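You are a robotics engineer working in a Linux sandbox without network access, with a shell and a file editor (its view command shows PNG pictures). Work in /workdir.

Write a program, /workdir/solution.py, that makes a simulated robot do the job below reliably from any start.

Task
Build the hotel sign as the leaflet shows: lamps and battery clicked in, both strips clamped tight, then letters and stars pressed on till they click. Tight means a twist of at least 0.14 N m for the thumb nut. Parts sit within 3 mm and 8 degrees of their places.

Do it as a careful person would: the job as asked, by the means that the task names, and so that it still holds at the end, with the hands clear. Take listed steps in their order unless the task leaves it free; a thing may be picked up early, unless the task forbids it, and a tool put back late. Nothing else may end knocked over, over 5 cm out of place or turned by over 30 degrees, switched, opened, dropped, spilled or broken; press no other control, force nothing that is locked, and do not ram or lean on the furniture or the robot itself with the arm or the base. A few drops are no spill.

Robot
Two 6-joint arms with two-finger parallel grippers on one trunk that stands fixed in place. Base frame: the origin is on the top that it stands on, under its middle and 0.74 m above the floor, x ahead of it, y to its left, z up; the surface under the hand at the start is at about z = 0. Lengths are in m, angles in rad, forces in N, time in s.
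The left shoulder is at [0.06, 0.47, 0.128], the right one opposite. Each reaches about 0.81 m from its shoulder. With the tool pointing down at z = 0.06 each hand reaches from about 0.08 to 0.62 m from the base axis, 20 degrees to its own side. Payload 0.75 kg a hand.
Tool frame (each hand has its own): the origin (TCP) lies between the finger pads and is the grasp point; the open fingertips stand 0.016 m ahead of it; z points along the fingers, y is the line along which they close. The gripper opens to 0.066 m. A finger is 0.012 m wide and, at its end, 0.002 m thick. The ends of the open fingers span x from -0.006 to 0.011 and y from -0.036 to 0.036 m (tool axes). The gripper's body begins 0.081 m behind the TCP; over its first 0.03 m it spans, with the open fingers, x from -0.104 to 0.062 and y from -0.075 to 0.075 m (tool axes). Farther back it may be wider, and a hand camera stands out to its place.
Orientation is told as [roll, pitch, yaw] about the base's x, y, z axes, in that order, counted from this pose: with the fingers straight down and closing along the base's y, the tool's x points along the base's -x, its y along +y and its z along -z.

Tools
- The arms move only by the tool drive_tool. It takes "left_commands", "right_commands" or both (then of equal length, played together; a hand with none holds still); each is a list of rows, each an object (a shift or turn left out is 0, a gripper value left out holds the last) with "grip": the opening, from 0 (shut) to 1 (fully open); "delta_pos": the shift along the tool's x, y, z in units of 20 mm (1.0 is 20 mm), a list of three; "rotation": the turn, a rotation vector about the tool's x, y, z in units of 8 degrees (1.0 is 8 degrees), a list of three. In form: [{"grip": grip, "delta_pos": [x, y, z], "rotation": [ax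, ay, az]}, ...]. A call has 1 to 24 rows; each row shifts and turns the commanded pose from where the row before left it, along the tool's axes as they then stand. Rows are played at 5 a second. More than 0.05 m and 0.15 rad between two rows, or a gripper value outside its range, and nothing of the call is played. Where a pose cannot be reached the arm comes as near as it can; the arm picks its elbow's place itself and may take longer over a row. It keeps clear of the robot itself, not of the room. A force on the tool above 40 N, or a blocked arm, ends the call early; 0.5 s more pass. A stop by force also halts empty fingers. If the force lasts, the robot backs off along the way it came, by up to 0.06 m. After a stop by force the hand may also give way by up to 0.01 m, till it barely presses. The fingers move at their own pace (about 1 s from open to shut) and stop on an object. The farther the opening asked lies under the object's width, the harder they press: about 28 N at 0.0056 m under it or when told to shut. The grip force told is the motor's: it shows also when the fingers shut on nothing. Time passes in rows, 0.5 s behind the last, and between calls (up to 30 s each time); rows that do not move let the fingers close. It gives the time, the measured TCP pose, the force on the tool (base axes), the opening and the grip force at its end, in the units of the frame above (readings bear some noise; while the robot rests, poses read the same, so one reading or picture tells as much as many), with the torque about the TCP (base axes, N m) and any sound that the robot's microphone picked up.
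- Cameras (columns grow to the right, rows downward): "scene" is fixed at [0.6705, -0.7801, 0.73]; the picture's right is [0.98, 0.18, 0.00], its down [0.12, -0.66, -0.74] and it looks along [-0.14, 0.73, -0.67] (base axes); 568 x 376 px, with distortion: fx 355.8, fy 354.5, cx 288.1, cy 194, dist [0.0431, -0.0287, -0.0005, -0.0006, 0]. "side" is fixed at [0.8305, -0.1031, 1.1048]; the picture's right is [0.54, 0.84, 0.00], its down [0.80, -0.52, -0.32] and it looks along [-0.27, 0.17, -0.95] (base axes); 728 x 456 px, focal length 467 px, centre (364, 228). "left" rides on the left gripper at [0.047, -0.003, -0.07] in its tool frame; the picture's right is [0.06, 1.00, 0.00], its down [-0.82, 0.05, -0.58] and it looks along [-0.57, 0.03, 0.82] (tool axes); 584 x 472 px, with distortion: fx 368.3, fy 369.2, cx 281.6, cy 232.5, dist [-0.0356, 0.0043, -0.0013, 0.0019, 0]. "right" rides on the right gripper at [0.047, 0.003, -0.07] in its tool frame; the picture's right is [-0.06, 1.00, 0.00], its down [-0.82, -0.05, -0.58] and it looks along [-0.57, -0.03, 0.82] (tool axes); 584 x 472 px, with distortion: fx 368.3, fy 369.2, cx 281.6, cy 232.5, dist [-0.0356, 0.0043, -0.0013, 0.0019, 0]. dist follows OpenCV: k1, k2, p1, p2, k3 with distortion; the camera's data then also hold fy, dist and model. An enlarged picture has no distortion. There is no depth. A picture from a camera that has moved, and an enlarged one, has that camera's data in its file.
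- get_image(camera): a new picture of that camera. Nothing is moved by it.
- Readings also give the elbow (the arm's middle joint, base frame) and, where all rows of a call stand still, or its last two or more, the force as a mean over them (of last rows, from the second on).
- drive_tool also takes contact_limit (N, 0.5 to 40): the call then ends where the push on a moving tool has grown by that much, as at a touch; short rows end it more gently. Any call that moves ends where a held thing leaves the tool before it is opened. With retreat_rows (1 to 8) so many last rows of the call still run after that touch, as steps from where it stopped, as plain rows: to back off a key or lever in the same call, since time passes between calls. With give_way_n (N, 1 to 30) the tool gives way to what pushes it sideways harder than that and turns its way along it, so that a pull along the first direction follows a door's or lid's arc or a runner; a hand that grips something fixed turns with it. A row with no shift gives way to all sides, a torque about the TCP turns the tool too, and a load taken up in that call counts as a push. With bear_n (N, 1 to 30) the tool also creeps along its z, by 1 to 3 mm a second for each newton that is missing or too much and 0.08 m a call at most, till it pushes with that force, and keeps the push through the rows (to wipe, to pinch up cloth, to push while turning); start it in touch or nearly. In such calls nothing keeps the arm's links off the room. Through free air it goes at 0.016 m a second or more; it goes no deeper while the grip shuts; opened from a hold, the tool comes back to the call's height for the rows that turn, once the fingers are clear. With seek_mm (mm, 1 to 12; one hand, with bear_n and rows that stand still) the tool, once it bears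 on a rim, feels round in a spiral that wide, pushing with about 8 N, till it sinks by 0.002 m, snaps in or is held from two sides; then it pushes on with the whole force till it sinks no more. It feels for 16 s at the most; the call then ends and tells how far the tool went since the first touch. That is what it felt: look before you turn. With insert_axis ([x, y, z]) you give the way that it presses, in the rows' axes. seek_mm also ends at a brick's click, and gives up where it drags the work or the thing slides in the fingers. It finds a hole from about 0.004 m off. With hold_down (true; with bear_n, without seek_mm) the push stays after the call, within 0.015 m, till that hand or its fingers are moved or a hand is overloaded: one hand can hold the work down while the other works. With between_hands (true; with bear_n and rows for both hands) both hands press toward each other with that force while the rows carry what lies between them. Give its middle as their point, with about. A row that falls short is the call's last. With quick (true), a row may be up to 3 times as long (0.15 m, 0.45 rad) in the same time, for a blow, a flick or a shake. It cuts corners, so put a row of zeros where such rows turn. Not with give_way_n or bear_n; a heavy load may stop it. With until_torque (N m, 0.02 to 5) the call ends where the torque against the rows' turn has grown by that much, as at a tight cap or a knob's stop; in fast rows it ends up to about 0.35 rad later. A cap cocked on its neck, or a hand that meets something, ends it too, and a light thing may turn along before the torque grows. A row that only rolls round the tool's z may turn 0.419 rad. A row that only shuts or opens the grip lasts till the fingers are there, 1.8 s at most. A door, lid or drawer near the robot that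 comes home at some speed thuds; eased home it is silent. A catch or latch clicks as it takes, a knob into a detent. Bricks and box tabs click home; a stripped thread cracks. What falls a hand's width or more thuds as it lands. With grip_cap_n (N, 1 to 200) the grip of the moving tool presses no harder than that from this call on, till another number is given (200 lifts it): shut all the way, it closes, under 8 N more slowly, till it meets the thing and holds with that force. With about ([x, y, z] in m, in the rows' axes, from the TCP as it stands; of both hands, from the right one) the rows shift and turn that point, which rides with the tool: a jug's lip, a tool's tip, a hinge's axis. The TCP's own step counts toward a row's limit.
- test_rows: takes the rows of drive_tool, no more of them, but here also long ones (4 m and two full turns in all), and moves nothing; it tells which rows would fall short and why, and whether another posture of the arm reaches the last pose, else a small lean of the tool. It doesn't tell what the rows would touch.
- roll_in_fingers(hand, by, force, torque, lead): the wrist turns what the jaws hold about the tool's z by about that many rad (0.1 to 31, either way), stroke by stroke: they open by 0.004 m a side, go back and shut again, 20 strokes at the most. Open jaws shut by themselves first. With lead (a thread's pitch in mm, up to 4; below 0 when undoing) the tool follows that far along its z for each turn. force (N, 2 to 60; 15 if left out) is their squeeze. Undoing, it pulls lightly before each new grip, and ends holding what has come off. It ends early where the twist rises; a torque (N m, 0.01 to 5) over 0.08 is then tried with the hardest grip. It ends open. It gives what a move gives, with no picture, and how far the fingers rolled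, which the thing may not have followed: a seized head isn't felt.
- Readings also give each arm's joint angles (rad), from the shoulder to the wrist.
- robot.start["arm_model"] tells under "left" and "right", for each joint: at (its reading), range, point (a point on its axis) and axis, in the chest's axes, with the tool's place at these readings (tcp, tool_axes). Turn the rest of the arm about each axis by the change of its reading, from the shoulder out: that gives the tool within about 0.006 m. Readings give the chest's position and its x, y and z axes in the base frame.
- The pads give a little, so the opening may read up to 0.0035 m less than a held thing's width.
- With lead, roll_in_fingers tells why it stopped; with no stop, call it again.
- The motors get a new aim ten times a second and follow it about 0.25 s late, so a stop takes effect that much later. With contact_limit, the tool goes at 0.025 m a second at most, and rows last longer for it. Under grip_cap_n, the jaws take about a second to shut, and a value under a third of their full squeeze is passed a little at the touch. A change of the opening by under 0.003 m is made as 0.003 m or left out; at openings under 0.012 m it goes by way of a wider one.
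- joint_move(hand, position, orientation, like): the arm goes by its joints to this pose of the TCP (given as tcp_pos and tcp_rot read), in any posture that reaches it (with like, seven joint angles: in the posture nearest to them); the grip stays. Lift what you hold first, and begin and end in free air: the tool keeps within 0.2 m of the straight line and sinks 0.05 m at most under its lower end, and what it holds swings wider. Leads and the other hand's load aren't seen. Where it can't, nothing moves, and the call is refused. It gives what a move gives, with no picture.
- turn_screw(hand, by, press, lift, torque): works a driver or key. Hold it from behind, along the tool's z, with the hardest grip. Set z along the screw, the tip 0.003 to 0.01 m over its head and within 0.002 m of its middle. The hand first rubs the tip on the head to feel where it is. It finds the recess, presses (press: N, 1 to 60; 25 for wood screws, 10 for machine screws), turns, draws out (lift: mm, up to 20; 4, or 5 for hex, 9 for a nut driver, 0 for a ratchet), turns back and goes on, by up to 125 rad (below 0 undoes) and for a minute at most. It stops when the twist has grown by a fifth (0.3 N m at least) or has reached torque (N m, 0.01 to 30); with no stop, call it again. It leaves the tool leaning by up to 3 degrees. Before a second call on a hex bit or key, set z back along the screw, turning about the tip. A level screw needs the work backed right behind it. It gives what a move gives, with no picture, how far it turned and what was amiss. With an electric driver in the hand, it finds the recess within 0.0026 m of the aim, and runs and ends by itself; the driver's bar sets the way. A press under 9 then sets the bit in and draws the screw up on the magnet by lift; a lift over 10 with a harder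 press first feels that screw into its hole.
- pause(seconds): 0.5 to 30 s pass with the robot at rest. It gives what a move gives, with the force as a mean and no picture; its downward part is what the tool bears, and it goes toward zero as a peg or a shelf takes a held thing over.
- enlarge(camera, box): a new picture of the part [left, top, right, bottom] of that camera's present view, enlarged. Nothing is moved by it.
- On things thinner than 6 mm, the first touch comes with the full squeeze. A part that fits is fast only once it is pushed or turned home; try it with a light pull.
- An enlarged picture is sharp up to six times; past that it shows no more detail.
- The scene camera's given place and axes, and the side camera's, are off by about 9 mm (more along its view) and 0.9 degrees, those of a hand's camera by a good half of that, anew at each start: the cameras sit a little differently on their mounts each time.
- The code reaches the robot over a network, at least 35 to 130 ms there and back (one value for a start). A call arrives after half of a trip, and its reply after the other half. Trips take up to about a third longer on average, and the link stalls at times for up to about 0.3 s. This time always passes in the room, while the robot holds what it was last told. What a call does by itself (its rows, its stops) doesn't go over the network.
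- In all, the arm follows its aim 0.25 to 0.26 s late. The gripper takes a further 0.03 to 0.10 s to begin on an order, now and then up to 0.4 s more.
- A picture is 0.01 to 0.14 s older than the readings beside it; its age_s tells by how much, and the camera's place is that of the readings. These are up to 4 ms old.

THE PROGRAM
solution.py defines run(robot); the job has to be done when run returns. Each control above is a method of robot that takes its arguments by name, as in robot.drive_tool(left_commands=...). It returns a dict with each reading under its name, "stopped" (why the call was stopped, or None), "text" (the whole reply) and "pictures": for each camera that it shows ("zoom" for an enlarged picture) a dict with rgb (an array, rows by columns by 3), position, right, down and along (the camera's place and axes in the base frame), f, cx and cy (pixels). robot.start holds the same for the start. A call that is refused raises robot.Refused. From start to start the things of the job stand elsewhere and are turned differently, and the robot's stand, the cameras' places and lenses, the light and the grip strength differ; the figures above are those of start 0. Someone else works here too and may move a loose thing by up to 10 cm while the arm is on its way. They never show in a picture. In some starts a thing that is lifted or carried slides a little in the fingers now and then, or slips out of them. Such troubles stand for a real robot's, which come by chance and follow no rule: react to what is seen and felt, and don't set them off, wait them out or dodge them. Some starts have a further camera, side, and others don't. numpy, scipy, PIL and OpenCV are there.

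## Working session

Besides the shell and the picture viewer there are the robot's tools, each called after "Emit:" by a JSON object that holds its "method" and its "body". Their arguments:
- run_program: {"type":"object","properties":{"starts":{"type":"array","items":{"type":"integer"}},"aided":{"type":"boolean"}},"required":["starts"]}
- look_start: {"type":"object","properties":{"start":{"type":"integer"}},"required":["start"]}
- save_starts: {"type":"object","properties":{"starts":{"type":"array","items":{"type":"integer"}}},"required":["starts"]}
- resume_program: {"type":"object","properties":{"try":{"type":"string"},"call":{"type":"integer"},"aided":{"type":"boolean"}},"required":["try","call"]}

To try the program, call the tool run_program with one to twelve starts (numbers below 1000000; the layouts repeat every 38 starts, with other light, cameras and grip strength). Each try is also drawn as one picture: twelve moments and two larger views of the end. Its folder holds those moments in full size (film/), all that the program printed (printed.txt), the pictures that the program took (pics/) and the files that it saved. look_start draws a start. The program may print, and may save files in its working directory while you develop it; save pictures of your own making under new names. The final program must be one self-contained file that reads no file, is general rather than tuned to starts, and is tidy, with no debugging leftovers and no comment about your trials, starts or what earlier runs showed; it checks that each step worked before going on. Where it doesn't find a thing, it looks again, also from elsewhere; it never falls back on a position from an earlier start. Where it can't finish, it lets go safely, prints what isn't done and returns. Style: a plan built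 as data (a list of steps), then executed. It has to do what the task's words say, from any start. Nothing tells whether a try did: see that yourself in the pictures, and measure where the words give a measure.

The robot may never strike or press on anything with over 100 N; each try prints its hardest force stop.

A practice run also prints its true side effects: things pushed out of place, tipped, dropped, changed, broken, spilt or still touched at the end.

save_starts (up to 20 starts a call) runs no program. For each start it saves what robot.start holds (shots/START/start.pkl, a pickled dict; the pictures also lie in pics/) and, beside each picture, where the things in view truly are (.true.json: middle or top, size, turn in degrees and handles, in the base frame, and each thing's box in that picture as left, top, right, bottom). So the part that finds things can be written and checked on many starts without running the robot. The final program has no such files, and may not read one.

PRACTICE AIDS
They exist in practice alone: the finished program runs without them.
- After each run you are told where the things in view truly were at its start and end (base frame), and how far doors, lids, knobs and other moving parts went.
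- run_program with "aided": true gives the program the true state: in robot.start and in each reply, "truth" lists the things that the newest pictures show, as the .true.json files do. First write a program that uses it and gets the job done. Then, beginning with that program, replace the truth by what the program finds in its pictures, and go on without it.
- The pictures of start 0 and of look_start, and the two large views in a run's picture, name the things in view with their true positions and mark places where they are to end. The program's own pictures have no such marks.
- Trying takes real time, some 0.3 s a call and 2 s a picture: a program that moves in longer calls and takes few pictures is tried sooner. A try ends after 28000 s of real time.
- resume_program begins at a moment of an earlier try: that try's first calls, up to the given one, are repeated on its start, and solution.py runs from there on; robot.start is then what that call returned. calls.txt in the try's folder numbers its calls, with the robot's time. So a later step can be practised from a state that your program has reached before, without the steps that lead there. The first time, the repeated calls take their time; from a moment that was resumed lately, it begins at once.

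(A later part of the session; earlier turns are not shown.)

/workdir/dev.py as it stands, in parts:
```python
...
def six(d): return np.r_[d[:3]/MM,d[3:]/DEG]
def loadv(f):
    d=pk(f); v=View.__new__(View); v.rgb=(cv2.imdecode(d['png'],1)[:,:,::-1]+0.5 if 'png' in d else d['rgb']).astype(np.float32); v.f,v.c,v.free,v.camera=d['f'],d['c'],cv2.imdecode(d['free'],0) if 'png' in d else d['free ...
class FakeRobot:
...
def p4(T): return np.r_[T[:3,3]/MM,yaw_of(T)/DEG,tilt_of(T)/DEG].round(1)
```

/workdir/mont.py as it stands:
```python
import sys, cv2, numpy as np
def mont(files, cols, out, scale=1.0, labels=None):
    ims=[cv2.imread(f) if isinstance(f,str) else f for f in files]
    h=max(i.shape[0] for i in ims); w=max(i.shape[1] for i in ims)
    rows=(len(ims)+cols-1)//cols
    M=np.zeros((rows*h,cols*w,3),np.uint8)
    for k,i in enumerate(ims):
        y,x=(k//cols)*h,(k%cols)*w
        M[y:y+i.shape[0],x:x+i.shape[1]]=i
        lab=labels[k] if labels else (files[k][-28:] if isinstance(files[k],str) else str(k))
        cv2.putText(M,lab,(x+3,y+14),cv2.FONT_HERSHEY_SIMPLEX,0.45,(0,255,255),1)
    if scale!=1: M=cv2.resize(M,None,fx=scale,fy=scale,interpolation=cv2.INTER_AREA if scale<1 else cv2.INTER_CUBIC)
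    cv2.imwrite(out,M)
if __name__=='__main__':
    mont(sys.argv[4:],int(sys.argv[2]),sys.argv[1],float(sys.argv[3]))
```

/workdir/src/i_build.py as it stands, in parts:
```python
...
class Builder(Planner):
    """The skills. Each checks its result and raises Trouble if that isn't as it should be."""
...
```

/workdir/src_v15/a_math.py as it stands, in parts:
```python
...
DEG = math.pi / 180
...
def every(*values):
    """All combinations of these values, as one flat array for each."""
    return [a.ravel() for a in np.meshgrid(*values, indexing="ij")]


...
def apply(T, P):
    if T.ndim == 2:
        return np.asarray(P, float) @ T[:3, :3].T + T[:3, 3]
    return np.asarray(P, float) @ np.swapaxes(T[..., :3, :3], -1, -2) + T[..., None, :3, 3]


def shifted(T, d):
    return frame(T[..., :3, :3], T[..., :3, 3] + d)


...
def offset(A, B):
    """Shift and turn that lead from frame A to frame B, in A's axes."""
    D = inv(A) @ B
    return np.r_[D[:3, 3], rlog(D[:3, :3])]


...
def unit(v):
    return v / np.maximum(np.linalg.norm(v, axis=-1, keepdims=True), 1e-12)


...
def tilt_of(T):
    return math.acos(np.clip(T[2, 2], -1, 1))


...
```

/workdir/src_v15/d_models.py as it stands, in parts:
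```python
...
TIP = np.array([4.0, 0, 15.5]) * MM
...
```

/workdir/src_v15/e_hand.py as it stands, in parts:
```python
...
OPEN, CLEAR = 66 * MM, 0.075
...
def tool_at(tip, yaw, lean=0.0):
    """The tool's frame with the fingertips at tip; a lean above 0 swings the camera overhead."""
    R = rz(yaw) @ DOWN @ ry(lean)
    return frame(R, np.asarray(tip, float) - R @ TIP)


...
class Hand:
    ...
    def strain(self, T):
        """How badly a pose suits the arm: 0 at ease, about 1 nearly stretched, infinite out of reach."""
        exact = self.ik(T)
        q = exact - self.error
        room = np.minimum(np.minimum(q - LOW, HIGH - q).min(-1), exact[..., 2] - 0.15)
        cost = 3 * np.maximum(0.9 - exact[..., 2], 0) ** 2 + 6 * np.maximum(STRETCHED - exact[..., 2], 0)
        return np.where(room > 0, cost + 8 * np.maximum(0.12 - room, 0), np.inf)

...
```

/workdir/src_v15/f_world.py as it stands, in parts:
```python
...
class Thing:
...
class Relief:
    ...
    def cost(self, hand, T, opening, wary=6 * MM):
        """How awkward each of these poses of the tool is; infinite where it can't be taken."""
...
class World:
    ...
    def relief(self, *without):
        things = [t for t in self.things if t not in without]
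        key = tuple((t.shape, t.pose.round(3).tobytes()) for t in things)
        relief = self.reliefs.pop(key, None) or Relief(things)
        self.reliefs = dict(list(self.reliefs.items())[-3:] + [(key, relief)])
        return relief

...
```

```bash
cd /workdir && cat src/h_plan.py; grep -n "look_round" -A12 src/h_plan.py | head -5
```

```text
# ---------------------------------------------------------------- choosing grips and ways

def either_height(*grips):
    return [(x, y, z, way, width, dislike + extra) for x, y, way, width, dislike in grips
            for z, extra in ((5, 0), (7, 0.3))]


# Where the fingertips go (mm), the direction in which they close (degrees), the width, the dislike.
STRIP_GRIPS = [(0, 0, -3, 90, 50, 0), (0, 0, 0.3, 90, 50, 1)]
CASE_GRIPS = [(x, 0, 12, 90, 26, 0) for x in (-105, -55, 0, 55, 105)] \
    + [(x, y, 13, 0, 21, 0.3) for x in (-131.5, 131.5) for y in (-ROW, ROW)]
GRIPS = {
    "lamp": either_height((0, 0, 90, 18, 0), (0, 0, 0, 42, 0.2)),
    "battery": either_height((0, 0, 90, 28, 0), (0, 0, 0, 56, 0.3)),
    "letter strip": STRIP_GRIPS,
    "star strip": STRIP_GRIPS,
    "bar": [(0, 0, -2.5, 0, 20, 0), (0, 0, -0.5, 0, 20, 0.4), (0, 0, 1.5, 0, 20, 0.8)],
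    "nut": [(0, 0, 4, way, 22, 0) for way in range(0, 180, 30)],
    "H": either_height((0, 0, 0, 34, 0), (-12, 0, 90, 40, 2), (12, 0, 90, 40, 2)),
    "O": either_height((0, 0, 0, 34, 0), (0, 0, 90, 40, 0.1)),
    "T": either_height((0, 0, 90, 40, 0), (0, 0, 0, 10, 0.2)),
    "E": either_height((-10, 0, 90, 40, 0), (-2.5, 0, 0, 29, 0.6)),
    "L": either_height((-11, 0, 90, 40, 0), (-12, 2, 0, 10, 0.2)),
    "star": [(3 * math.cos(way * DEG), 3 * math.sin(way * DEG), z, way, 32, dislike)
             for way in range(90, 450, 72) for z, dislike in ((3.5, 0), (5, 0.4))],
}
LAID = RAILED + ("nut",)
LEANS = np.array([0, 8, 15, 22, 28, 33, 37, 40, 43, 46, 55, 62, 70, 80, 90])
WOBBLES = np.array([(4, 3), (4, -3), (-4, 3), (-4, -3)]) * DEG
RELAY, DRAG = 1.5, 2.0
STRIDE, FOOTING = 0.015, 0.13
OUTLINE = Shape(14).mark(box(-142, 142, -61, 61), 15, ANY).solid(box(0, 1, 0, 1), 0).done().point
SPIN, NUT_GRIP = np.arange(-2.8, 2.81, 0.2), 7.5 * MM


def holds_of(grips, most=46):
    """Frames of the tool on a thing, with the width and the dislike of each."""
    x, y, z, way, width, dislike = np.array(grips, float).T
    leans = LEANS[LEANS <= most] * DEG
    k, flip, lean = every(np.arange(len(x)), (-90, 90), np.r_[-leans[1:], leans])
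    T = tool_at(stack(x[k], y[k], z[k] + 4 * np.abs(np.sin(lean))) * MM, (way[k] + flip) * DEG, lean)
    return shifted(T, T[:, :3, 2] * (3.5 * MM, 3.5 * MM, 0)), width[k] * MM, dislike[k]


def firmness(kind, holds, slack=0.0):
    """How little these holds are liked for setting a thing in; infinite where they aren't a proper grip."""
    x, y, z, way, _, dislike = np.array(GRIPS[kind], float).T
    pad = apply(holds, [TIP - UP * 3.5 * MM])[:, 0] / MM
    closing = np.c_[np.cos(way * DEG), np.sin(way * DEG), 0 * way]
    if kind == "nut":
        square, aside = np.abs(holds[:, 2:3, 1]) < 0.1, np.linalg.norm(pad[:, :2], axis=1, keepdims=True) + 0 * x
    else:
        square = np.abs(holds[:, :3, 1] @ closing.T) > math.cos((7 + slack) * DEG)
        aside = np.abs((pad[:, :1] - x) * closing[:, 1] - (pad[:, 1:2] - y) * closing[:, 0])
    along, higher = aside < 5.5 + slack + 8 * (kind in RAILED), np.abs(pad[:, 2:] - 3.2 - z)
    return np.where(square & along & (higher < 3.2 + slack / 2 + 2.3 * (kind in LAID)), dislike, np.inf).min(1)


def sticking_out(holds):
    """How far the fingertips stand out below a thing with each of these holds."""
    return np.maximum(-apply(holds, np.array(FINGER[:2]) * MM)[..., 2].min(-1), 0)


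def turns_of(kind):
    fold = SYMMETRY.get(kind, 1)
    return flat(0, 0, 0, np.arange(fold) * TURN / fold)


def rocks_of(shape, angle):
    """Ways to set a thing down on an edge, tilted by this angle, from where it falls flat by itself."""
    rocks = frame(np.array([turn(a) for turn in (rx, ry) for a in (-angle, angle)]))
    rocks = rocks[np.ptp(apply(rocks, shape.point)[..., 2], axis=1) < shape.top + 0.025][:4 if angle else 1]
    return grounded(shape, rocks)


def onto(base, step):
    """Poses in the plane, as x, y and yaw, that lie at these steps from a base."""
    c, s = np.cos(base[..., 2]), np.sin(base[..., 2])
    return base + stack(c * step[..., 0] - s * step[..., 1], s * step[..., 0] + c * step[..., 1], step[..., 2])


def drags_of(grips):
    """Where the case goes, step by step, when it is dragged by each grip in each direction. The grip
    can't twist it against its friction, so it is given the turn that it takes by itself."""
    x, y = np.array(grips)[:, None, :2].transpose(2, 0, 1) * MM
    dx, dy = STRIDE * np.cos(np.arange(16) * TURN / 16), STRIDE * np.sin(np.arange(16) * TURN / 16)
    turn = (x * dy - y * dx) / (FOOTING ** 2 + x ** 2 + y ** 2)
    poses = [np.zeros(turn.shape + (3,))]
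    for _ in range(15):
        poses.append(onto(poses[-1], onto(stack(x + dx, y + dy, turn), stack(-x, -y, 0.0))))
    return np.stack(poses[1:], 2)


def apart(A, B):
    """How far the ends of the case lie from each other in these two poses."""
    ends = np.array([(-END, 0, 0), (END, 0, 0)]) * MM
    return np.linalg.norm(apply(A, ends) - apply(B, ends), axis=-1).max(-1)


def beside(cases, point):
    """How far a point lies from the outline of the case in each of these poses."""
    local = ((point - cases[..., None, :3, 3]) @ cases[..., :3, :2])[..., 0, :]
    return np.linalg.norm(np.maximum(np.abs(local) - SHAPES["case"].high, 0), axis=-1)


def cheapest(cost, sort, count):
    """The indices of so many of the lowest finite costs of each sort."""
    order = [i for i in np.argsort(cost) if np.isfinite(cost[i])]
    return [i for like in np.unique(sort) for i in [k for k in order if sort[k] == like][:count]]


def longest_run(good):
    edges = np.flatnonzero(np.diff(np.r_[0, good, 0])).reshape(-1, 2)
    return slice(*max(edges, key=np.ptp, default=(0, 0)))


def reach(hand, T, opening, relief, height=CLEAR):
    """How awkward it is to come down to these poses of the tool."""
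    lean = np.arccos(np.clip(-T[..., 2, 2], -1, 1)) / (30 * DEG)
    cost = relief.cost(hand, T, opening) + lean ** 2 * np.where(T[..., 2, 0] < 0, 0.7, 0.35)
    cost += 2 * np.abs(T[..., 2, 1])
    reached = np.isfinite(cost)
    cost[reached] += 0.3 * relief.cost(hand, above(T[reached], height), OPEN)
    return cost


class Ease:
    """A table of how awkward it is for a hand to grip at each place, for each direction in which the
    fingers close, and to turn a nut there. Only the leaflet counts as being in the way."""

    CORNER, CELL, FINE, WORST = np.array([0.225, -0.5]), 0.025, 4, 9.0

    def __init__(self, hand, leaflets):
        x, y, way, lean = np.meshgrid(np.arange(22), np.arange(41), np.arange(24) * 15 * DEG,
                                      np.array([0, -15, 15, -28, 28, -37, 35]) * DEG, indexing="ij", sparse=True)
        relief, R = Relief(leaflets), tool_at((0, 0, 0), way + TURN / 4, lean)
        tips = stack(x, y, 0) * self.CELL + np.r_[self.CORNER, 0.025]
        cost = np.array([reach(hand, shifted(R[0], row), 45 * MM, relief) for row in tips])
        upright = cost[..., 0]
        share = np.isfinite(upright).mean(-1)
        spin = np.where(share > 0.33, 2 * upright.min(-1) + 2 * (1 - share), np.inf)
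        cost = cost.min(-1).reshape(22, 41, 2, 12).min(2)
        table = np.minimum(np.dstack([cost, cost.min(-1), spin]), self.WORST).astype(np.float32)
        self.table = ndimage.zoom(table, [((n - 1) * self.FINE + 1) / n for n in (22, 41)] + [1], order=1)

    def at(self, xy, column):
        i, j = np.moveaxis(np.rint((xy[..., :2] - self.CORNER) * (self.FINE / self.CELL)).astype(int), -1, 0)
        inside = (i >= 0) & (i < self.table.shape[0]) & (j >= 0) & (j < self.table.shape[1])
        return np.where(inside, self.table[i * inside, j * inside, column], self.WORST)

    def grip(self, xy, way=None):
        return self.at(xy, 12 if way is None else np.rint(way / (15 * DEG)).astype(int) % 12)

    def spin(self, xy):
        return self.at(xy, 13)


class Planner(Scout):
    """Weighs grips, places to put a thing down on its way, and places for the case."""

    def __init__(self, robot):
        super().__init__(robot)
        self.ease, self.failed = {}, []

    def look_round(self):
        self.survey()
        self.ease = {hand: Ease(hand, self.world.of("leaflet")) for hand in self.hands}

    def on_case(self, point):
        return beside(self.case.pose, point) == 0

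    def picks(self, hand, thing):
        """Poses of the tool for taking a thing, with their openings, widths and costs."""
        toppled = tilt_of(thing.pose) > TOPPLED
        holds, width, dislike = holds_of(GRIPS[thing.kind], 90 if toppled else 46)
        ways = [(thing.pose, 15 * MM, 0), (thing.pose, 7 * MM, 0.5)]
        if toppled and thing.kind in FLIPS:
            ways += [(pose @ FLIPS[thing.kind], *rest) for pose, *rest in ways]
        if thing.kind in RAILED:
            along = np.eye(2)[thing.shape.high.argmax()] * MM
            ways += [(thing.pose @ flat(*k * along), 12 * MM, 3 + abs(k) / 30) for k in (-40, -24, -12, 12, 24, 40)]
        elif not toppled:
            upright = flat(*thing.middle[:2], thing.pose[2, 3], yaw_of(thing.pose))
            nearer = unit((hand.shoulder - thing.middle) * (1, 1, 0)) * MM
            ways += [(shifted(upright, short * nearer) @ flat(0, 0, 0, twist * DEG), 22 * MM,
                      0.6 + abs(twist) / 15 + short / 4) for twist in (-30, -15, 0, 15, 30) for short in (0, 7)]
        T = np.concatenate([pose @ holds for pose, _, _ in ways])
        opening = np.concatenate([np.minimum(width + extra, OPEN) for _, extra, _ in ways])
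        cost = np.concatenate([0.3 * dislike + extra for _, _, extra in ways])
        P = apply(thing.pose, thing.shape.point)
        sunk = np.clip(np.percentile(self.world.ground().height(P) - P[:, 2], 95), 0, 3 * MM)
        cost += reach(hand, shifted(T, UP * sunk), opening, self.world.relief(thing), 0.04 if toppled else CLEAR)
        for failed in self.failed:
            near = np.linalg.norm(T[:, :3, 3] - failed[:3, 3], axis=1) < 0.03
            cost += 0.7 * near * (np.einsum("nij,ij", T[:, :3, :3], failed[:3, :3]) > 1 + 2 * math.cos(18 * DEG))
        good = np.isfinite(cost)
        return T[good], opening[good], np.tile(width, len(ways))[good], cost[good]

    def seating(self, hand, kind, holds, width, seat, relief):
        """Costs of setting a thing in with these holds, for each way round that it fits. Holds that are
        only planned come out a little otherwise, and a low camera is bad for pressing."""
        cost = np.tile(firmness(kind, holds), (len(turns_of(kind)), 1))
        firm = np.isfinite(cost[0])
        lift = UP * (sticking_out(holds[firm])[:, None] + 2 * MM) * (kind in LAID)
        T = shifted(seat @ turns_of(kind)[:, None] @ holds[firm], lift)
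        opening = np.broadcast_to(width[firm] + 4 * MM, T.shape[:2])
        extra = 2 * reach(hand, T, opening, relief) + 12 * np.minimum(T[..., 2, 0], 0) ** 2 * (kind not in LAID)
        good = np.isfinite(extra)
        for yaw, lean in WOBBLES if len(holds) > 1 else ():
            near = frame(rz(yaw) @ T[good, :3, :3] @ ry(lean), T[good, :3, 3] - UP * MM)
            extra[good] += 0.8 * np.isinf(relief.cost(hand, near, opening[good]))
        cost[:, firm] += extra
        return cost

    def spots(self, radius, *without):
        """Level places within the working area that have this much room round them."""
        relief = self.world.relief(*without)
        height = relief.maps[0] * np.float32(relief.STEP)
        even = cv2.morphologyEx(height, cv2.MORPH_GRADIENT, np.ones((3, 3))) < 1.5 * MM
        room = cv2.distanceTransform((even & (height < 9 * MM)).astype(np.uint8), cv2.DIST_L2, 3) * MM
        P = stack(*every(np.arange(0.30, 0.62, 0.0125), np.arange(-0.42, 0.43, 0.0125)), 0)
        j, i = np.round((P[:, :2] - relief.corner) / MM).astype(int).T
        P[:, 2] = height[i, j]
        good = (room[i, j] > radius + 6 * MM) & (relief.from_leaflet(P) > radius + 0.02)
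        return P[good], 20 * np.maximum(radius + 0.03 - room[i, j][good], 0)

    def footing(self, thing, poses, relief):
        """Those of these poses at which a thing would stand firmly, each raised to what bears it there."""
        shape = thing.shape
        P = stack(*every(*(np.arange(a + MM, b, 2.25 * MM) for a, b in zip(shape.low, shape.high))), 0.0)
        P = P[shape.height_at(P) > 0]
        P = P[::1 + len(P) // 400]
        z = relief.height(apply(poses, P), 2).max(1)
        borne = relief.height(apply(poses, P)) > z[:, None] - MM
        span = np.where(borne[..., None], (P - P.mean(0))[:, :2] @ ring(0, 0, 1, 8).T, 0).max(1)
        return shifted(poses, z[:, None] * UP)[span.min(1) > 6 * MM]

    def clearings(self, giver, thing, relief):
        """Level poses on the table or a board where a hand may put a thing down."""
        (places, tight), chosen = self.spots(min(norm(thing.shape.high), 0.032), thing), []
        for taker, count in zip(self.hands, (7, 12)):
            for k in np.argsort(self.ease[giver].grip(places) + self.ease[taker].grip(places) + tight):
                if len(chosen) < count and all(norm(places[k, :2] - c) > 0.03 for c in chosen):
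                    chosen.append(places[k, :2])
        k, yaw = every(np.arange(len(chosen)), np.arange(18) * 20 * DEG)
        poses = self.footing(thing, flat(*np.reshape(chosen, (-1, 2))[k].T, 0, yaw), relief)
        return poses[poses[:, 2, 3] < 9 * MM]

    def halfway(self, giver, thing):
        """Poses on its side, or upside down, for a thing that can't be righted in one go, and what
        it costs to go on from each: that takes a grip that leans far over."""
        shape, flip, relief = thing.shape, FLIPS[thing.kind], self.world.relief(thing)
        places, (holds, width, _) = self.clearings(giver, thing, relief), holds_of(GRIPS[thing.kind], 55)
        ways = [(R, R, holds, 0) for R in stances_of(thing.kind)] + [(DOWN, DOWN, flip @ holds, 6)]
        ways += [(R, rx(10 * DEG) @ R, holds, 1) for R in stances_of(thing.kind)]
        poses, costs = [], []
        for stance, release, grips, dislike in ways:
            T = grounded(shape, frame(stance)) @ grips
            steep = (np.abs(holds[:, 2, 0]) > 0.66) & (T[:, 2, 2] < -0.66)
            T, opening = places[:, None] @ T[steep], np.minimum(width[steep] + 15 * MM, OPEN)
            cost = np.min([reach(hand, T, opening, relief).min(1, initial=np.inf) for hand in self.hands], 0)
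            best = np.argsort(cost)[:60]
            poses.append(places[best] @ grounded(shape, frame(release)))
            costs.append(cost[best] + dislike)
        return np.concatenate(poses), np.concatenate(costs)

    def rests(self, giver, thing, seat):
        """Poses in which a hand may put a thing down, on the table or on the case, and what it costs
        to go on from each to the seat."""
        kind, relief = thing.kind, self.world.relief(thing)
        x, y, yaw = every(np.arange(-108, 109, 9) * MM, np.array([-ROW, 0, ROW]) * MM, np.arange(12) * 30 * DEG)
        high = self.footing(thing, self.case.pose @ flat(x, y, 0, yaw), relief)
        high = high[np.abs(high[:, 2, 3] / MM - RIM - STRIP / 2) < STRIP]
        high = high[np.argsort(sum(ease.grip(high[:, :3, 3]) for ease in self.ease.values()))[:90]]
        poses = np.concatenate([self.clearings(giver, thing, relief), high])
        holds, width, _ = holds_of(GRIPS[kind], 40)
        sort = holds[:, 2, 0].round(2) + 3 * (sticking_out(holds) > 0)
        cost = np.full(len(poses), np.inf if seat is not None else 0.0)
        for hand in self.hands if seat is not None else ():
            last = self.seating(hand, kind, holds, width, seat, relief).min(0)
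            best = cheapest(last, sort, 2)
            take = reach(hand, poses[:, None] @ holds[best], np.minimum(width[best] + 15 * MM, OPEN), relief)
            cost = np.minimum(cost, (take + last[best]).min(1, initial=np.inf))
        poses, cost = poses[np.isfinite(cost)], cost[np.isfinite(cost)]
        return poses, cost + RELAY + (1 if seat is not None else 3) * (poses[:, 2, 3] > 9 * MM)

    def onward(self, hand, thing, holds, width, before, seat, reluctance=0.0):
        """The best way on with one of these holds: its cost, the hold's index, the pose to bring the
        thing to, and the turn in its seat, which is None if that pose is only a rest."""
        relief, best = self.world.relief(thing), (np.inf, None, None, None)
        if seat is not None and len(holds):
            cost = before + self.seating(hand, thing.kind, holds, width, seat, relief)
            turn, k = np.unravel_index(cost.argmin(), cost.shape)
            if np.isfinite(cost.min()):
                best = cost.min(), k, seat @ turns_of(thing.kind)[turn], turns_of(thing.kind)[turn]
        if len(holds) and best[0] > before.min() + RELAY + 0.5 + reluctance:
            rests, after = self.rests(hand, thing, seat)
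            some = np.argsort(before)[:60]
            toppled = tilt_of(thing.pose) > TOPPLED and thing.kind in FLIPS
            if toppled:
                some = cheapest(before, holds[:, 2, 2].round(1), 5)

            def weigh(poses, after):
                poses = shifted(poses.reshape(-1, 1, 4, 4), sticking_out(holds[some])[:, None] * UP)
                cost = reach(hand, poses @ holds[some], np.minimum(width[some] + 10 * MM, OPEN), relief)
                cost += before[some] + after[:, None] + reluctance
                if cost.min(initial=np.inf) >= best[0]:
                    return best
                rest, k = np.unravel_index(cost.argmin(), cost.shape)
                return cost.min(), some[k], poses[rest, k], None

            for angle in (0, 12, 25):
                rocks = rocks_of(thing.shape, angle * DEG)
                best = weigh(rests[:, None] @ rocks, np.repeat(after, len(rocks)) + angle / 10)
                if np.isfinite(best[0]):
                    return best
            if toppled:
                poses, after = self.halfway(hand, thing)
                best = weigh(poses, after + 10 * RELAY)
        return best

    def route(self, thing, seat):
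        """The best start for bringing a thing to its seat: hand, pose of the tool and opening."""
        best = np.inf, (None, None, None)
        for hand in sorted(self.hands, key=lambda h: norm(h.shoulder - thing.middle)):
            T, opening, width, cost = self.picks(hand, thing)
            cost += 0.1 * np.abs(hand.ik(T) - hand.q).max(1, initial=0)
            if cost.min(initial=np.inf) < best[0]:
                total, k, _, _ = self.onward(hand, thing, inv(thing.pose) @ T, width, cost, seat)
                if total < best[0]:
                    best = total, (hand, T[k], opening[k])
        return best[1]

    def spindle(self, hand, seat, relief):
        """Joint angles that turn the upright tool about a nut, as far as it is free to, and their cost."""
        q = np.tile(hand.ik(frame(DOWN, seat[:3, 3] + UP * (TIP[2] + NUT_GRIP))), (len(SPIN), 1))
        q[:, 5] = SPIN
        cost = relief.cost(hand, hand.fk(q), 34 * MM)
        run = longest_run(np.isfinite(cost))
        if run.stop - run.start < 8 or norm(hand.fk(q[0])[:2, 3] - seat[:2, 3]) > MM:
            return q[:0], np.inf
        return q[run], 2 * cost[run].mean() + 2 * (1 - len(cost[run]) / len(SPIN))

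    # the case

    def case_grips(self):
        strips = [(x, seat[1, 3] / MM, RIM + 0.5, 90, 50, 0) for kind, seat in self.world.built
                  if kind in RAILED[:2] for x in (-95, -45, 0, 45, 95)]
        return strips or CASE_GRIPS

    def crowding(self, relief, xy, yaw):
        """How close the case comes to other things at these places: 0 with room round it, 40 and more touching."""
        P = apply(flat(xy[..., 0], xy[..., 1], 0, yaw), OUTLINE)
        gap = relief.from_leaflet(P).min(-1)
        hits = [(relief.height(P, margin) > MM).any(-1) | (gap < 0.012 + MARGINS[margin] * MM) for margin in (1, 3, 5)]
        outside = (P[..., 0].min(-1) < 0.26) | (xy[..., 0] > 0.62) | (np.abs(P[..., 1]).max(-1) > 0.4)
        return 40 * hits[0] + 6 * (hits[1] | outside) + 0.5 * hits[2]

    def labour(self, jobs, xy, yaw):
        """How hard it is to set these parts in with the case at each of these places."""
        places, tight = self.spots(0.027, self.case)
        shared = np.min([sum(self.ease[hand].grip(places, way * DEG) for hand in self.hands)
                         for way in range(0, 180, 15)], 0) + tight
        cases = flat(xy[..., 0], xy[..., 1], 0, yaw)
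        relay = RELAY + 1 + sum(ease.grip(xy) for ease in self.ease.values())
        for k in np.argsort(shared)[:200:3]:
            relay = np.where(beside(cases, places[k]) < 0.06, relay, np.minimum(relay, RELAY + shared[k]))
        total = 0
        for kind, seat in jobs:
            point, passing = (cases @ seat[:, 3])[..., :2], relay + 5 * (kind in RAILED[:2]) + (kind == "bar")
            far = {hand: np.mean([ease.grip(t.middle) > 4 for t in self.world.of(kind)] or 0)
                   for hand, ease in self.ease.items()}
            ways = {way: dislike for _, _, _, way, _, dislike in sorted(GRIPS[kind], key=lambda g: -g[5])}
            total += np.min([2 * self.ease[hand].grip(point, yaw + way * DEG) + dislike + passing * far[hand]
                             for hand in self.hands for way, dislike in ways.items()], 0)
            if kind == "nut":
                total += 2 * np.min([self.ease[hand].spin(point) for hand in self.hands], 0)
            for thing in self.world.of(kind):
                if tilt_of(thing.pose) > TOPPLED and not self.on_case(thing.middle):
                    total += 60 * np.maximum(0.09 - beside(cases, thing.middle), 0)
        return total

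    def case_moves(self, jobs, later, shunned):
        """Drags of the case that lead, in a few of them, to where these jobs are easier, best first.
        The jobs of later on count too, as the case is easier to shift than to turn."""
        relief, here, grips = self.world.relief(self.case), self.case.pose, self.case_grips()
        size, cell = np.array([45, 45, 48]), np.array([0.0125, 0.0125, TURN / 48])
        start = np.r_[here[:2, 3], yaw_of(here)]
        grid = start + (stack(*np.indices(size)) - size // 2) * cell
        toll = np.array([self.crowding(relief, row[..., :2], row[..., 2]) for row in grid])
        free, goal = toll < (1 if (toll < 1).sum() > 300 else 7), np.full(size, np.inf)
        free[tuple(size // 2)] = True
        near = ndimage.maximum_filter(free, 3, mode="wrap")
        for some in [jobs] + later:
            labour = np.full(size, 200.0)
            labour[near] = self.labour(some, grid[near][:, :2], grid[near][:, 2])
            labour = np.where(free, ndimage.uniform_filter(labour, 3, mode="wrap"), 200)
            goal = np.where(free, labour, np.inf) if some is jobs else goal + np.minimum(
                labour, np.minimum(labour.min((0, 1)) + 2 * DRAG, labour.min() + 6 * DRAG))
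        for pose in shunned:
            goal += 30 * (apart(flat(grid[..., 0], grid[..., 1], 0, grid[..., 2]), pose) < 0.035)
        slips, held = drags_of(grips), np.array(grips)[:, None, None, [0, 1, 3]] * (MM, MM, DEG)
        states, spent, first, best = start[None], np.zeros(1), None, {}
        for _ in range(4):
            ends = onto(states[:, None, None, None], slips)
            index = np.rint((ends - start) / cell).astype(int) + size // 2
            index = np.ravel_multi_index(np.moveaxis(index, -1, 0), size, mode=("clip", "clip", "wrap"))
            tips = onto(ends, held)
            awkward = np.maximum.accumulate([ease.grip(tips, tips[..., 2]) for ease in self.ease.values()], -1).min(0)
            cost = DRAG + awkward * np.where(awkward > 4, 5, 0.7) + np.cumsum(0.03 + 0.05 * toll.ravel()[index], -1)
            cost = (spent[:, None, None, None] + cost).reshape(len(states), -1)
            first = np.arange(cost.size)[None] if first is None else np.broadcast_to(first[:, None], cost.shape)
            cost, first, index, ends = cost.ravel(), first.ravel(), index.ravel(), ends.reshape(-1, 3)
            total = cost + goal.ravel()[index]
            for k in np.argsort(total)[:3000]:
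                best[first[k]] = min(total[k], best.get(first[k], np.inf))
            order = np.flatnonzero(np.isfinite(total))
            if not len(order):
                break
            order = order[np.argsort(cost[order])]
            coarse = np.ravel_multi_index(np.array(np.unravel_index(index[order], size)) // 2, size)
            order = order[np.unique(coarse, return_index=True)[1]]
            order = order[np.argsort(cost[order] + 0.15 * goal.ravel()[index[order]])[:250]]
            states, spent, first = ends[order], cost[order], first[order]
        for action in sorted(best, key=best.get)[:80]:
            grip, way, last = np.unravel_index(action, slips.shape[:3])
            yield best[action] - goal[tuple(size // 2)], grips[grip], onto(start, slips[grip, way, :last + 1])

    def case_drag(self, jobs, later, shunned, gain):
        """The best drag that a hand can really make: hand, hold, width and the poses of the case; or None."""
        relief = self.world.relief(self.case)
        for loss, grip, path in self.case_moves(jobs, later, shunned):
            if -loss < gain:
                break
            crowding = self.crowding(relief, path[:, :2], path[:, 2])
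            if crowding[2:].max(initial=0) < 40 and crowding[-1] <= max(crowding[0], 6.5):
                holds, width, _ = holds_of([grip], 40)
                poses, opening, options = flat(path[:, 0], path[:, 1], 0, path[:, 2]), min(width[0] + 12 * MM, OPEN), []
                for hand in self.hands:
                    cost = reach(hand, self.case.pose @ holds, opening, self.world.relief())
                    for k in np.flatnonzero(np.isfinite(cost)):
                        T = poses @ holds[k]
                        if np.abs(np.diff(hand.ik(T), axis=0)).max(initial=0) < 1:
                            options.append((cost[k] + reach(hand, T, opening, relief).max(), hand, holds[k]))
                cost, hand, hold = min(options, key=lambda option: option[0], default=(np.inf, None, None))
                if np.isfinite(cost):
                    return hand, hold, width[0], poses
        return None
167:    def look_round(self):
168-        self.survey()
169-        self.ease = {hand: Ease(hand, self.world.of("leaflet")) for hand in self.hands}
170-
171-    def on_case(self, point):
```

```bash
cd /workdir && ls shots | tr '\n' ' '; ls runs | grep -E "start(15|53|11|49)$"; for r in $(ls -d runs/*_start15); do echo $r; grep -v '^     ' $r/log.txt | sed -n 1,16p | cut -c1-170; done
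```

```text
0 1 10 11 12 13 14 15 16 17 18 19 2 20 21 22 23 24 25 26 27 28 29 3 30 31 32 33 34 35 36 37 4 5 6 7 8 9 013_start11
018_start15
027_start15
028_start15
029_start11
035_start49
035_start53
runs/018_start15
runs/027_start15
STEP 0 look round call 0 t 0.0 cpu 1 MB 115
  find {'leaflet': 1} leaflet 0.83/1.00 [ 329 -124   28   93   61]
  find {'case': 1} case 0.84/0.84 [ 548 -189    2    8    2]
   case 0.84 [ 545.3 -181.2   -0.     7.4    0.1] err [-0.6 -0.1  0.4  1.6 -1.   0.6] v001
   case 0.83 [ 545.1 -181.2   -0.     7.7    0. ] err [-0.7 -0.1  0.2  1.9 -0.8  0.2] v002
   case 0.80 [ 544.8 -181.4   -0.     7.7    0. ] err [-0.6 -0.2  0.2  1.9 -0.7  0.2] v003
   case 0.85 [ 546.1 -180.8   -0.     7.9    0.1] err [-0.5 -0.  -0.   2.  -0.5  0.2] v004
  find {'leaflet': 1} leaflet 0.76/0.71 [ 312 -123    4   94   60]
   case 0.76 [ 544.4 -180.    -0.2    8.5    0.1] err [-0.2  0.9 -1.1  2.1  2.7  6.3] v005
   case 0.77 [ 543.8 -179.2   -0.3    8.6    0.2] err [-0.3  0.8 -0.9  2.1  2.9  6.1] v006
  find {'board': 2} board 0.94/0.84 [528 198   0   0   0] | board 0.71/0.77 [ 532 -432    0    0    0]
  find {'letter strip': 1, 'star strip': 1} letter strip 0.97/1.00 [ 533 -440   17  180    0]
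  find {'star strip': 1, 'bar': 2, 'battery': 1, 'nut': 2, 'lamp': 4, 'H': 1, 'O': 1, 'T': 1, 'E': 1, 'L': 1, 'star': 3} lamp 0.99/1.00 [415 255   6   2   0] | lamp 0.98/
  shots v007 v008 v009 v010 v011 v012 v013 v014 v015 v016
  find {'star strip': 1} 
  find {'star strip': 1} 
runs/028_start15
STEP 0 look round call 0 t 0.0 cpu 1 MB 115
  find {'leaflet': 1} leaflet 0.83/1.00 [ 329 -124   28   93   61]
  find {'case': 1} case 0.84/0.84 [ 548 -189    1    9    2]
   case 0.84 [ 545.2 -180.7   -0.1    7.4    0.1] err [-0.6 -0.2  0.4  1.7 -1.   0.6] v001
   case 0.83 [ 544.8 -181.1   -0.     7.8    0. ] err [-0.7 -0.2  0.2  1.9 -0.7  0.2] v002
   case 0.81 [ 544.5 -181.3   -0.     7.8    0. ] err [-0.6 -0.2  0.3  1.9 -0.7  0.3] v003
   case 0.85 [ 545.5 -180.9   -0.     7.9    0.1] err [-0.5 -0.1  0.1  1.9 -0.5  0.1] v004
  find {'leaflet': 1} leaflet 0.76/0.71 [ 311 -123    4   94   60]
   case 0.77 [ 543.5 -179.5   -0.2    8.5    0.1] err [-0.2  0.9 -1.2  1.9  3.   6.2] v005
   case 0.78 [ 543.1 -178.8    0.1    8.5    0.1] err [-0.1  0.9 -1.2  1.9  3.1  6.3] v006
  find {'board': 2} board 0.94/0.84 [528 198   1   0   0] | board 0.83/0.86 [ 533 -431    2    0    0]
  find {'letter strip': 1, 'star strip': 1} letter strip 0.97/1.05 [ 532 -439   18  180    0] | star strip 0.90/1.00 [ 532 -521   16  180    0]
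  find {'bar': 2, 'battery': 1, 'nut': 2, 'lamp': 4, 'H': 1, 'O': 1, 'T': 1, 'E': 1, 'L': 1, 'star': 3} lamp 0.99/1.00 [414 256   6   2   0] | H 0.94/1.00 [549 214   7 17
  shots v007 v008 v009 v010 v011 v012 v013 v014 v015 v016 v017 v018
  find {'O': 1} 
  shots v019
```

Emit:
{"method": "save_starts", "body": {"starts": [49,53]}}

```text
shots/49: start.pkl, pics/000_scene.true.json, pics/000_right.true.json, pics/000_left.true.json, pics/000_side.true.json
shots/53: start.pkl, pics/000_scene.true.json, pics/000_right.true.json, pics/000_left.true.json, pics/000_side.true.json
```

```bash
cd /workdir && export PYTHONPATH=$PYTHONPATH:.:tmp && cat > tmp/u1.py <<'E'
from dev import *
for n,leaf in ((53,(313,-124,10,94)),(15,(311,-123,4,94))):
    b=Builder(FakeRobot(n))
    v,poses=loadv('runs/035_start53/v005_trouble.pkl')
    print([p4(T) for T in poses])
    case=[T for T in poses if tilt_of(T)<0.1][0]; lf=[T for T in poses if tilt_of(T)>0.5][0]
    b.world.things=[Thing('case',case),Thing('leaflet',lf)]
    hand=b.left; point=case[:3,3]
    print('mount',six(offset(np.eye(4),hand.mount)))
    for distance in (0.22,0.25,0.3,0.36,0.42):
        yaw, lean, far = every(np.arange(24) * 15 * DEG, np.arange(-15, 41, 5) * DEG, (1, 1.2, 1.5))
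        T = tool_at((0, 0, 0), yaw, lean)
        camera = T @ hand.mount
        ray = camera[:, :3, :3] @ unit(np.array([0, -0.1, 1]))
        T = shifted(T, np.asarray(point) - (distance * far)[:, None] * ray - camera[:, :3, 3])
        st=hand.strain(T); c=b.world.relief().cost(hand,T,OPEN,0.025); hi=apply(T, TIP[None])[:, 0, 2] >= CLEAR
        ok=np.isfinite(c)&hi
        print(n,distance,np.isfinite(st).sum(),np.isfinite(c).sum(),(np.isfinite(st)&hi).sum(),ok.sum(),[(round(y/DEG),round(l/DEG),f,round(math.acos(-r)/DEG),round(k,1)) for y,l,f,r,k in zip(yaw[ok],lean[ok],far[ok],ray[ok,2],c[ok])][:8])
E
python3 -u tmp/u1.py
```

```text
[array([ 546.1, -181.1,    0. ,    8. ,    0. ]), array([ 313. , -124.2,   10.1,   94.2,   59.7])]
mount [ 47.28  -3.04 -79.78 -28.26 -26.31  83.73]
53 0.22 0 0 0 0 []
53 0.25 0 0 0 0 []
53 0.3 0 0 0 0 []
53 0.36 2 2 2 2 [(300, -15, np.float64(1.5), 44, np.float64(1.5)), (315, -15, np.float64(1.5), 44, np.float64(3.0))]
53 0.42 4 4 4 4 [(300, -15, np.float64(1.2), 44, np.float64(2.0)), (300, -15, np.float64(1.5), 44, np.float64(1.7)), (315, -15, np.float64(1.2), 44, np.float64(4.5)), (315, -15, np.float64(1.5), 44, np.float64(4.3))]
[array([ 546.1, -181.1,    0. ,    8. ,    0. ]), array([ 313. , -124.2,   10.1,   94.2,   59.7])]
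mount [ 42.14   2.42 -62.1  -28.83 -26.59  83.09]
15 0.22 0 0 0 0 []
15 0.25 0 0 0 0 []
15 0.3 1 1 1 1 [(300, -15, np.float64(1.5), 45, np.float64(3.2))]
15 0.36 2 2 2 2 [(300, -15, np.float64(1.5), 45, np.float64(1.0)), (315, -15, np.float64(1.5), 45, np.float64(2.9))]
15 0.42 3 3 3 3 [(300, -15, np.float64(1.2), 45, np.float64(1.4)), (300, -15, np.float64(1.5), 45, np.float64(1.5)), (315, -15, np.float64(1.2), 45, np.float64(3.9))]
```

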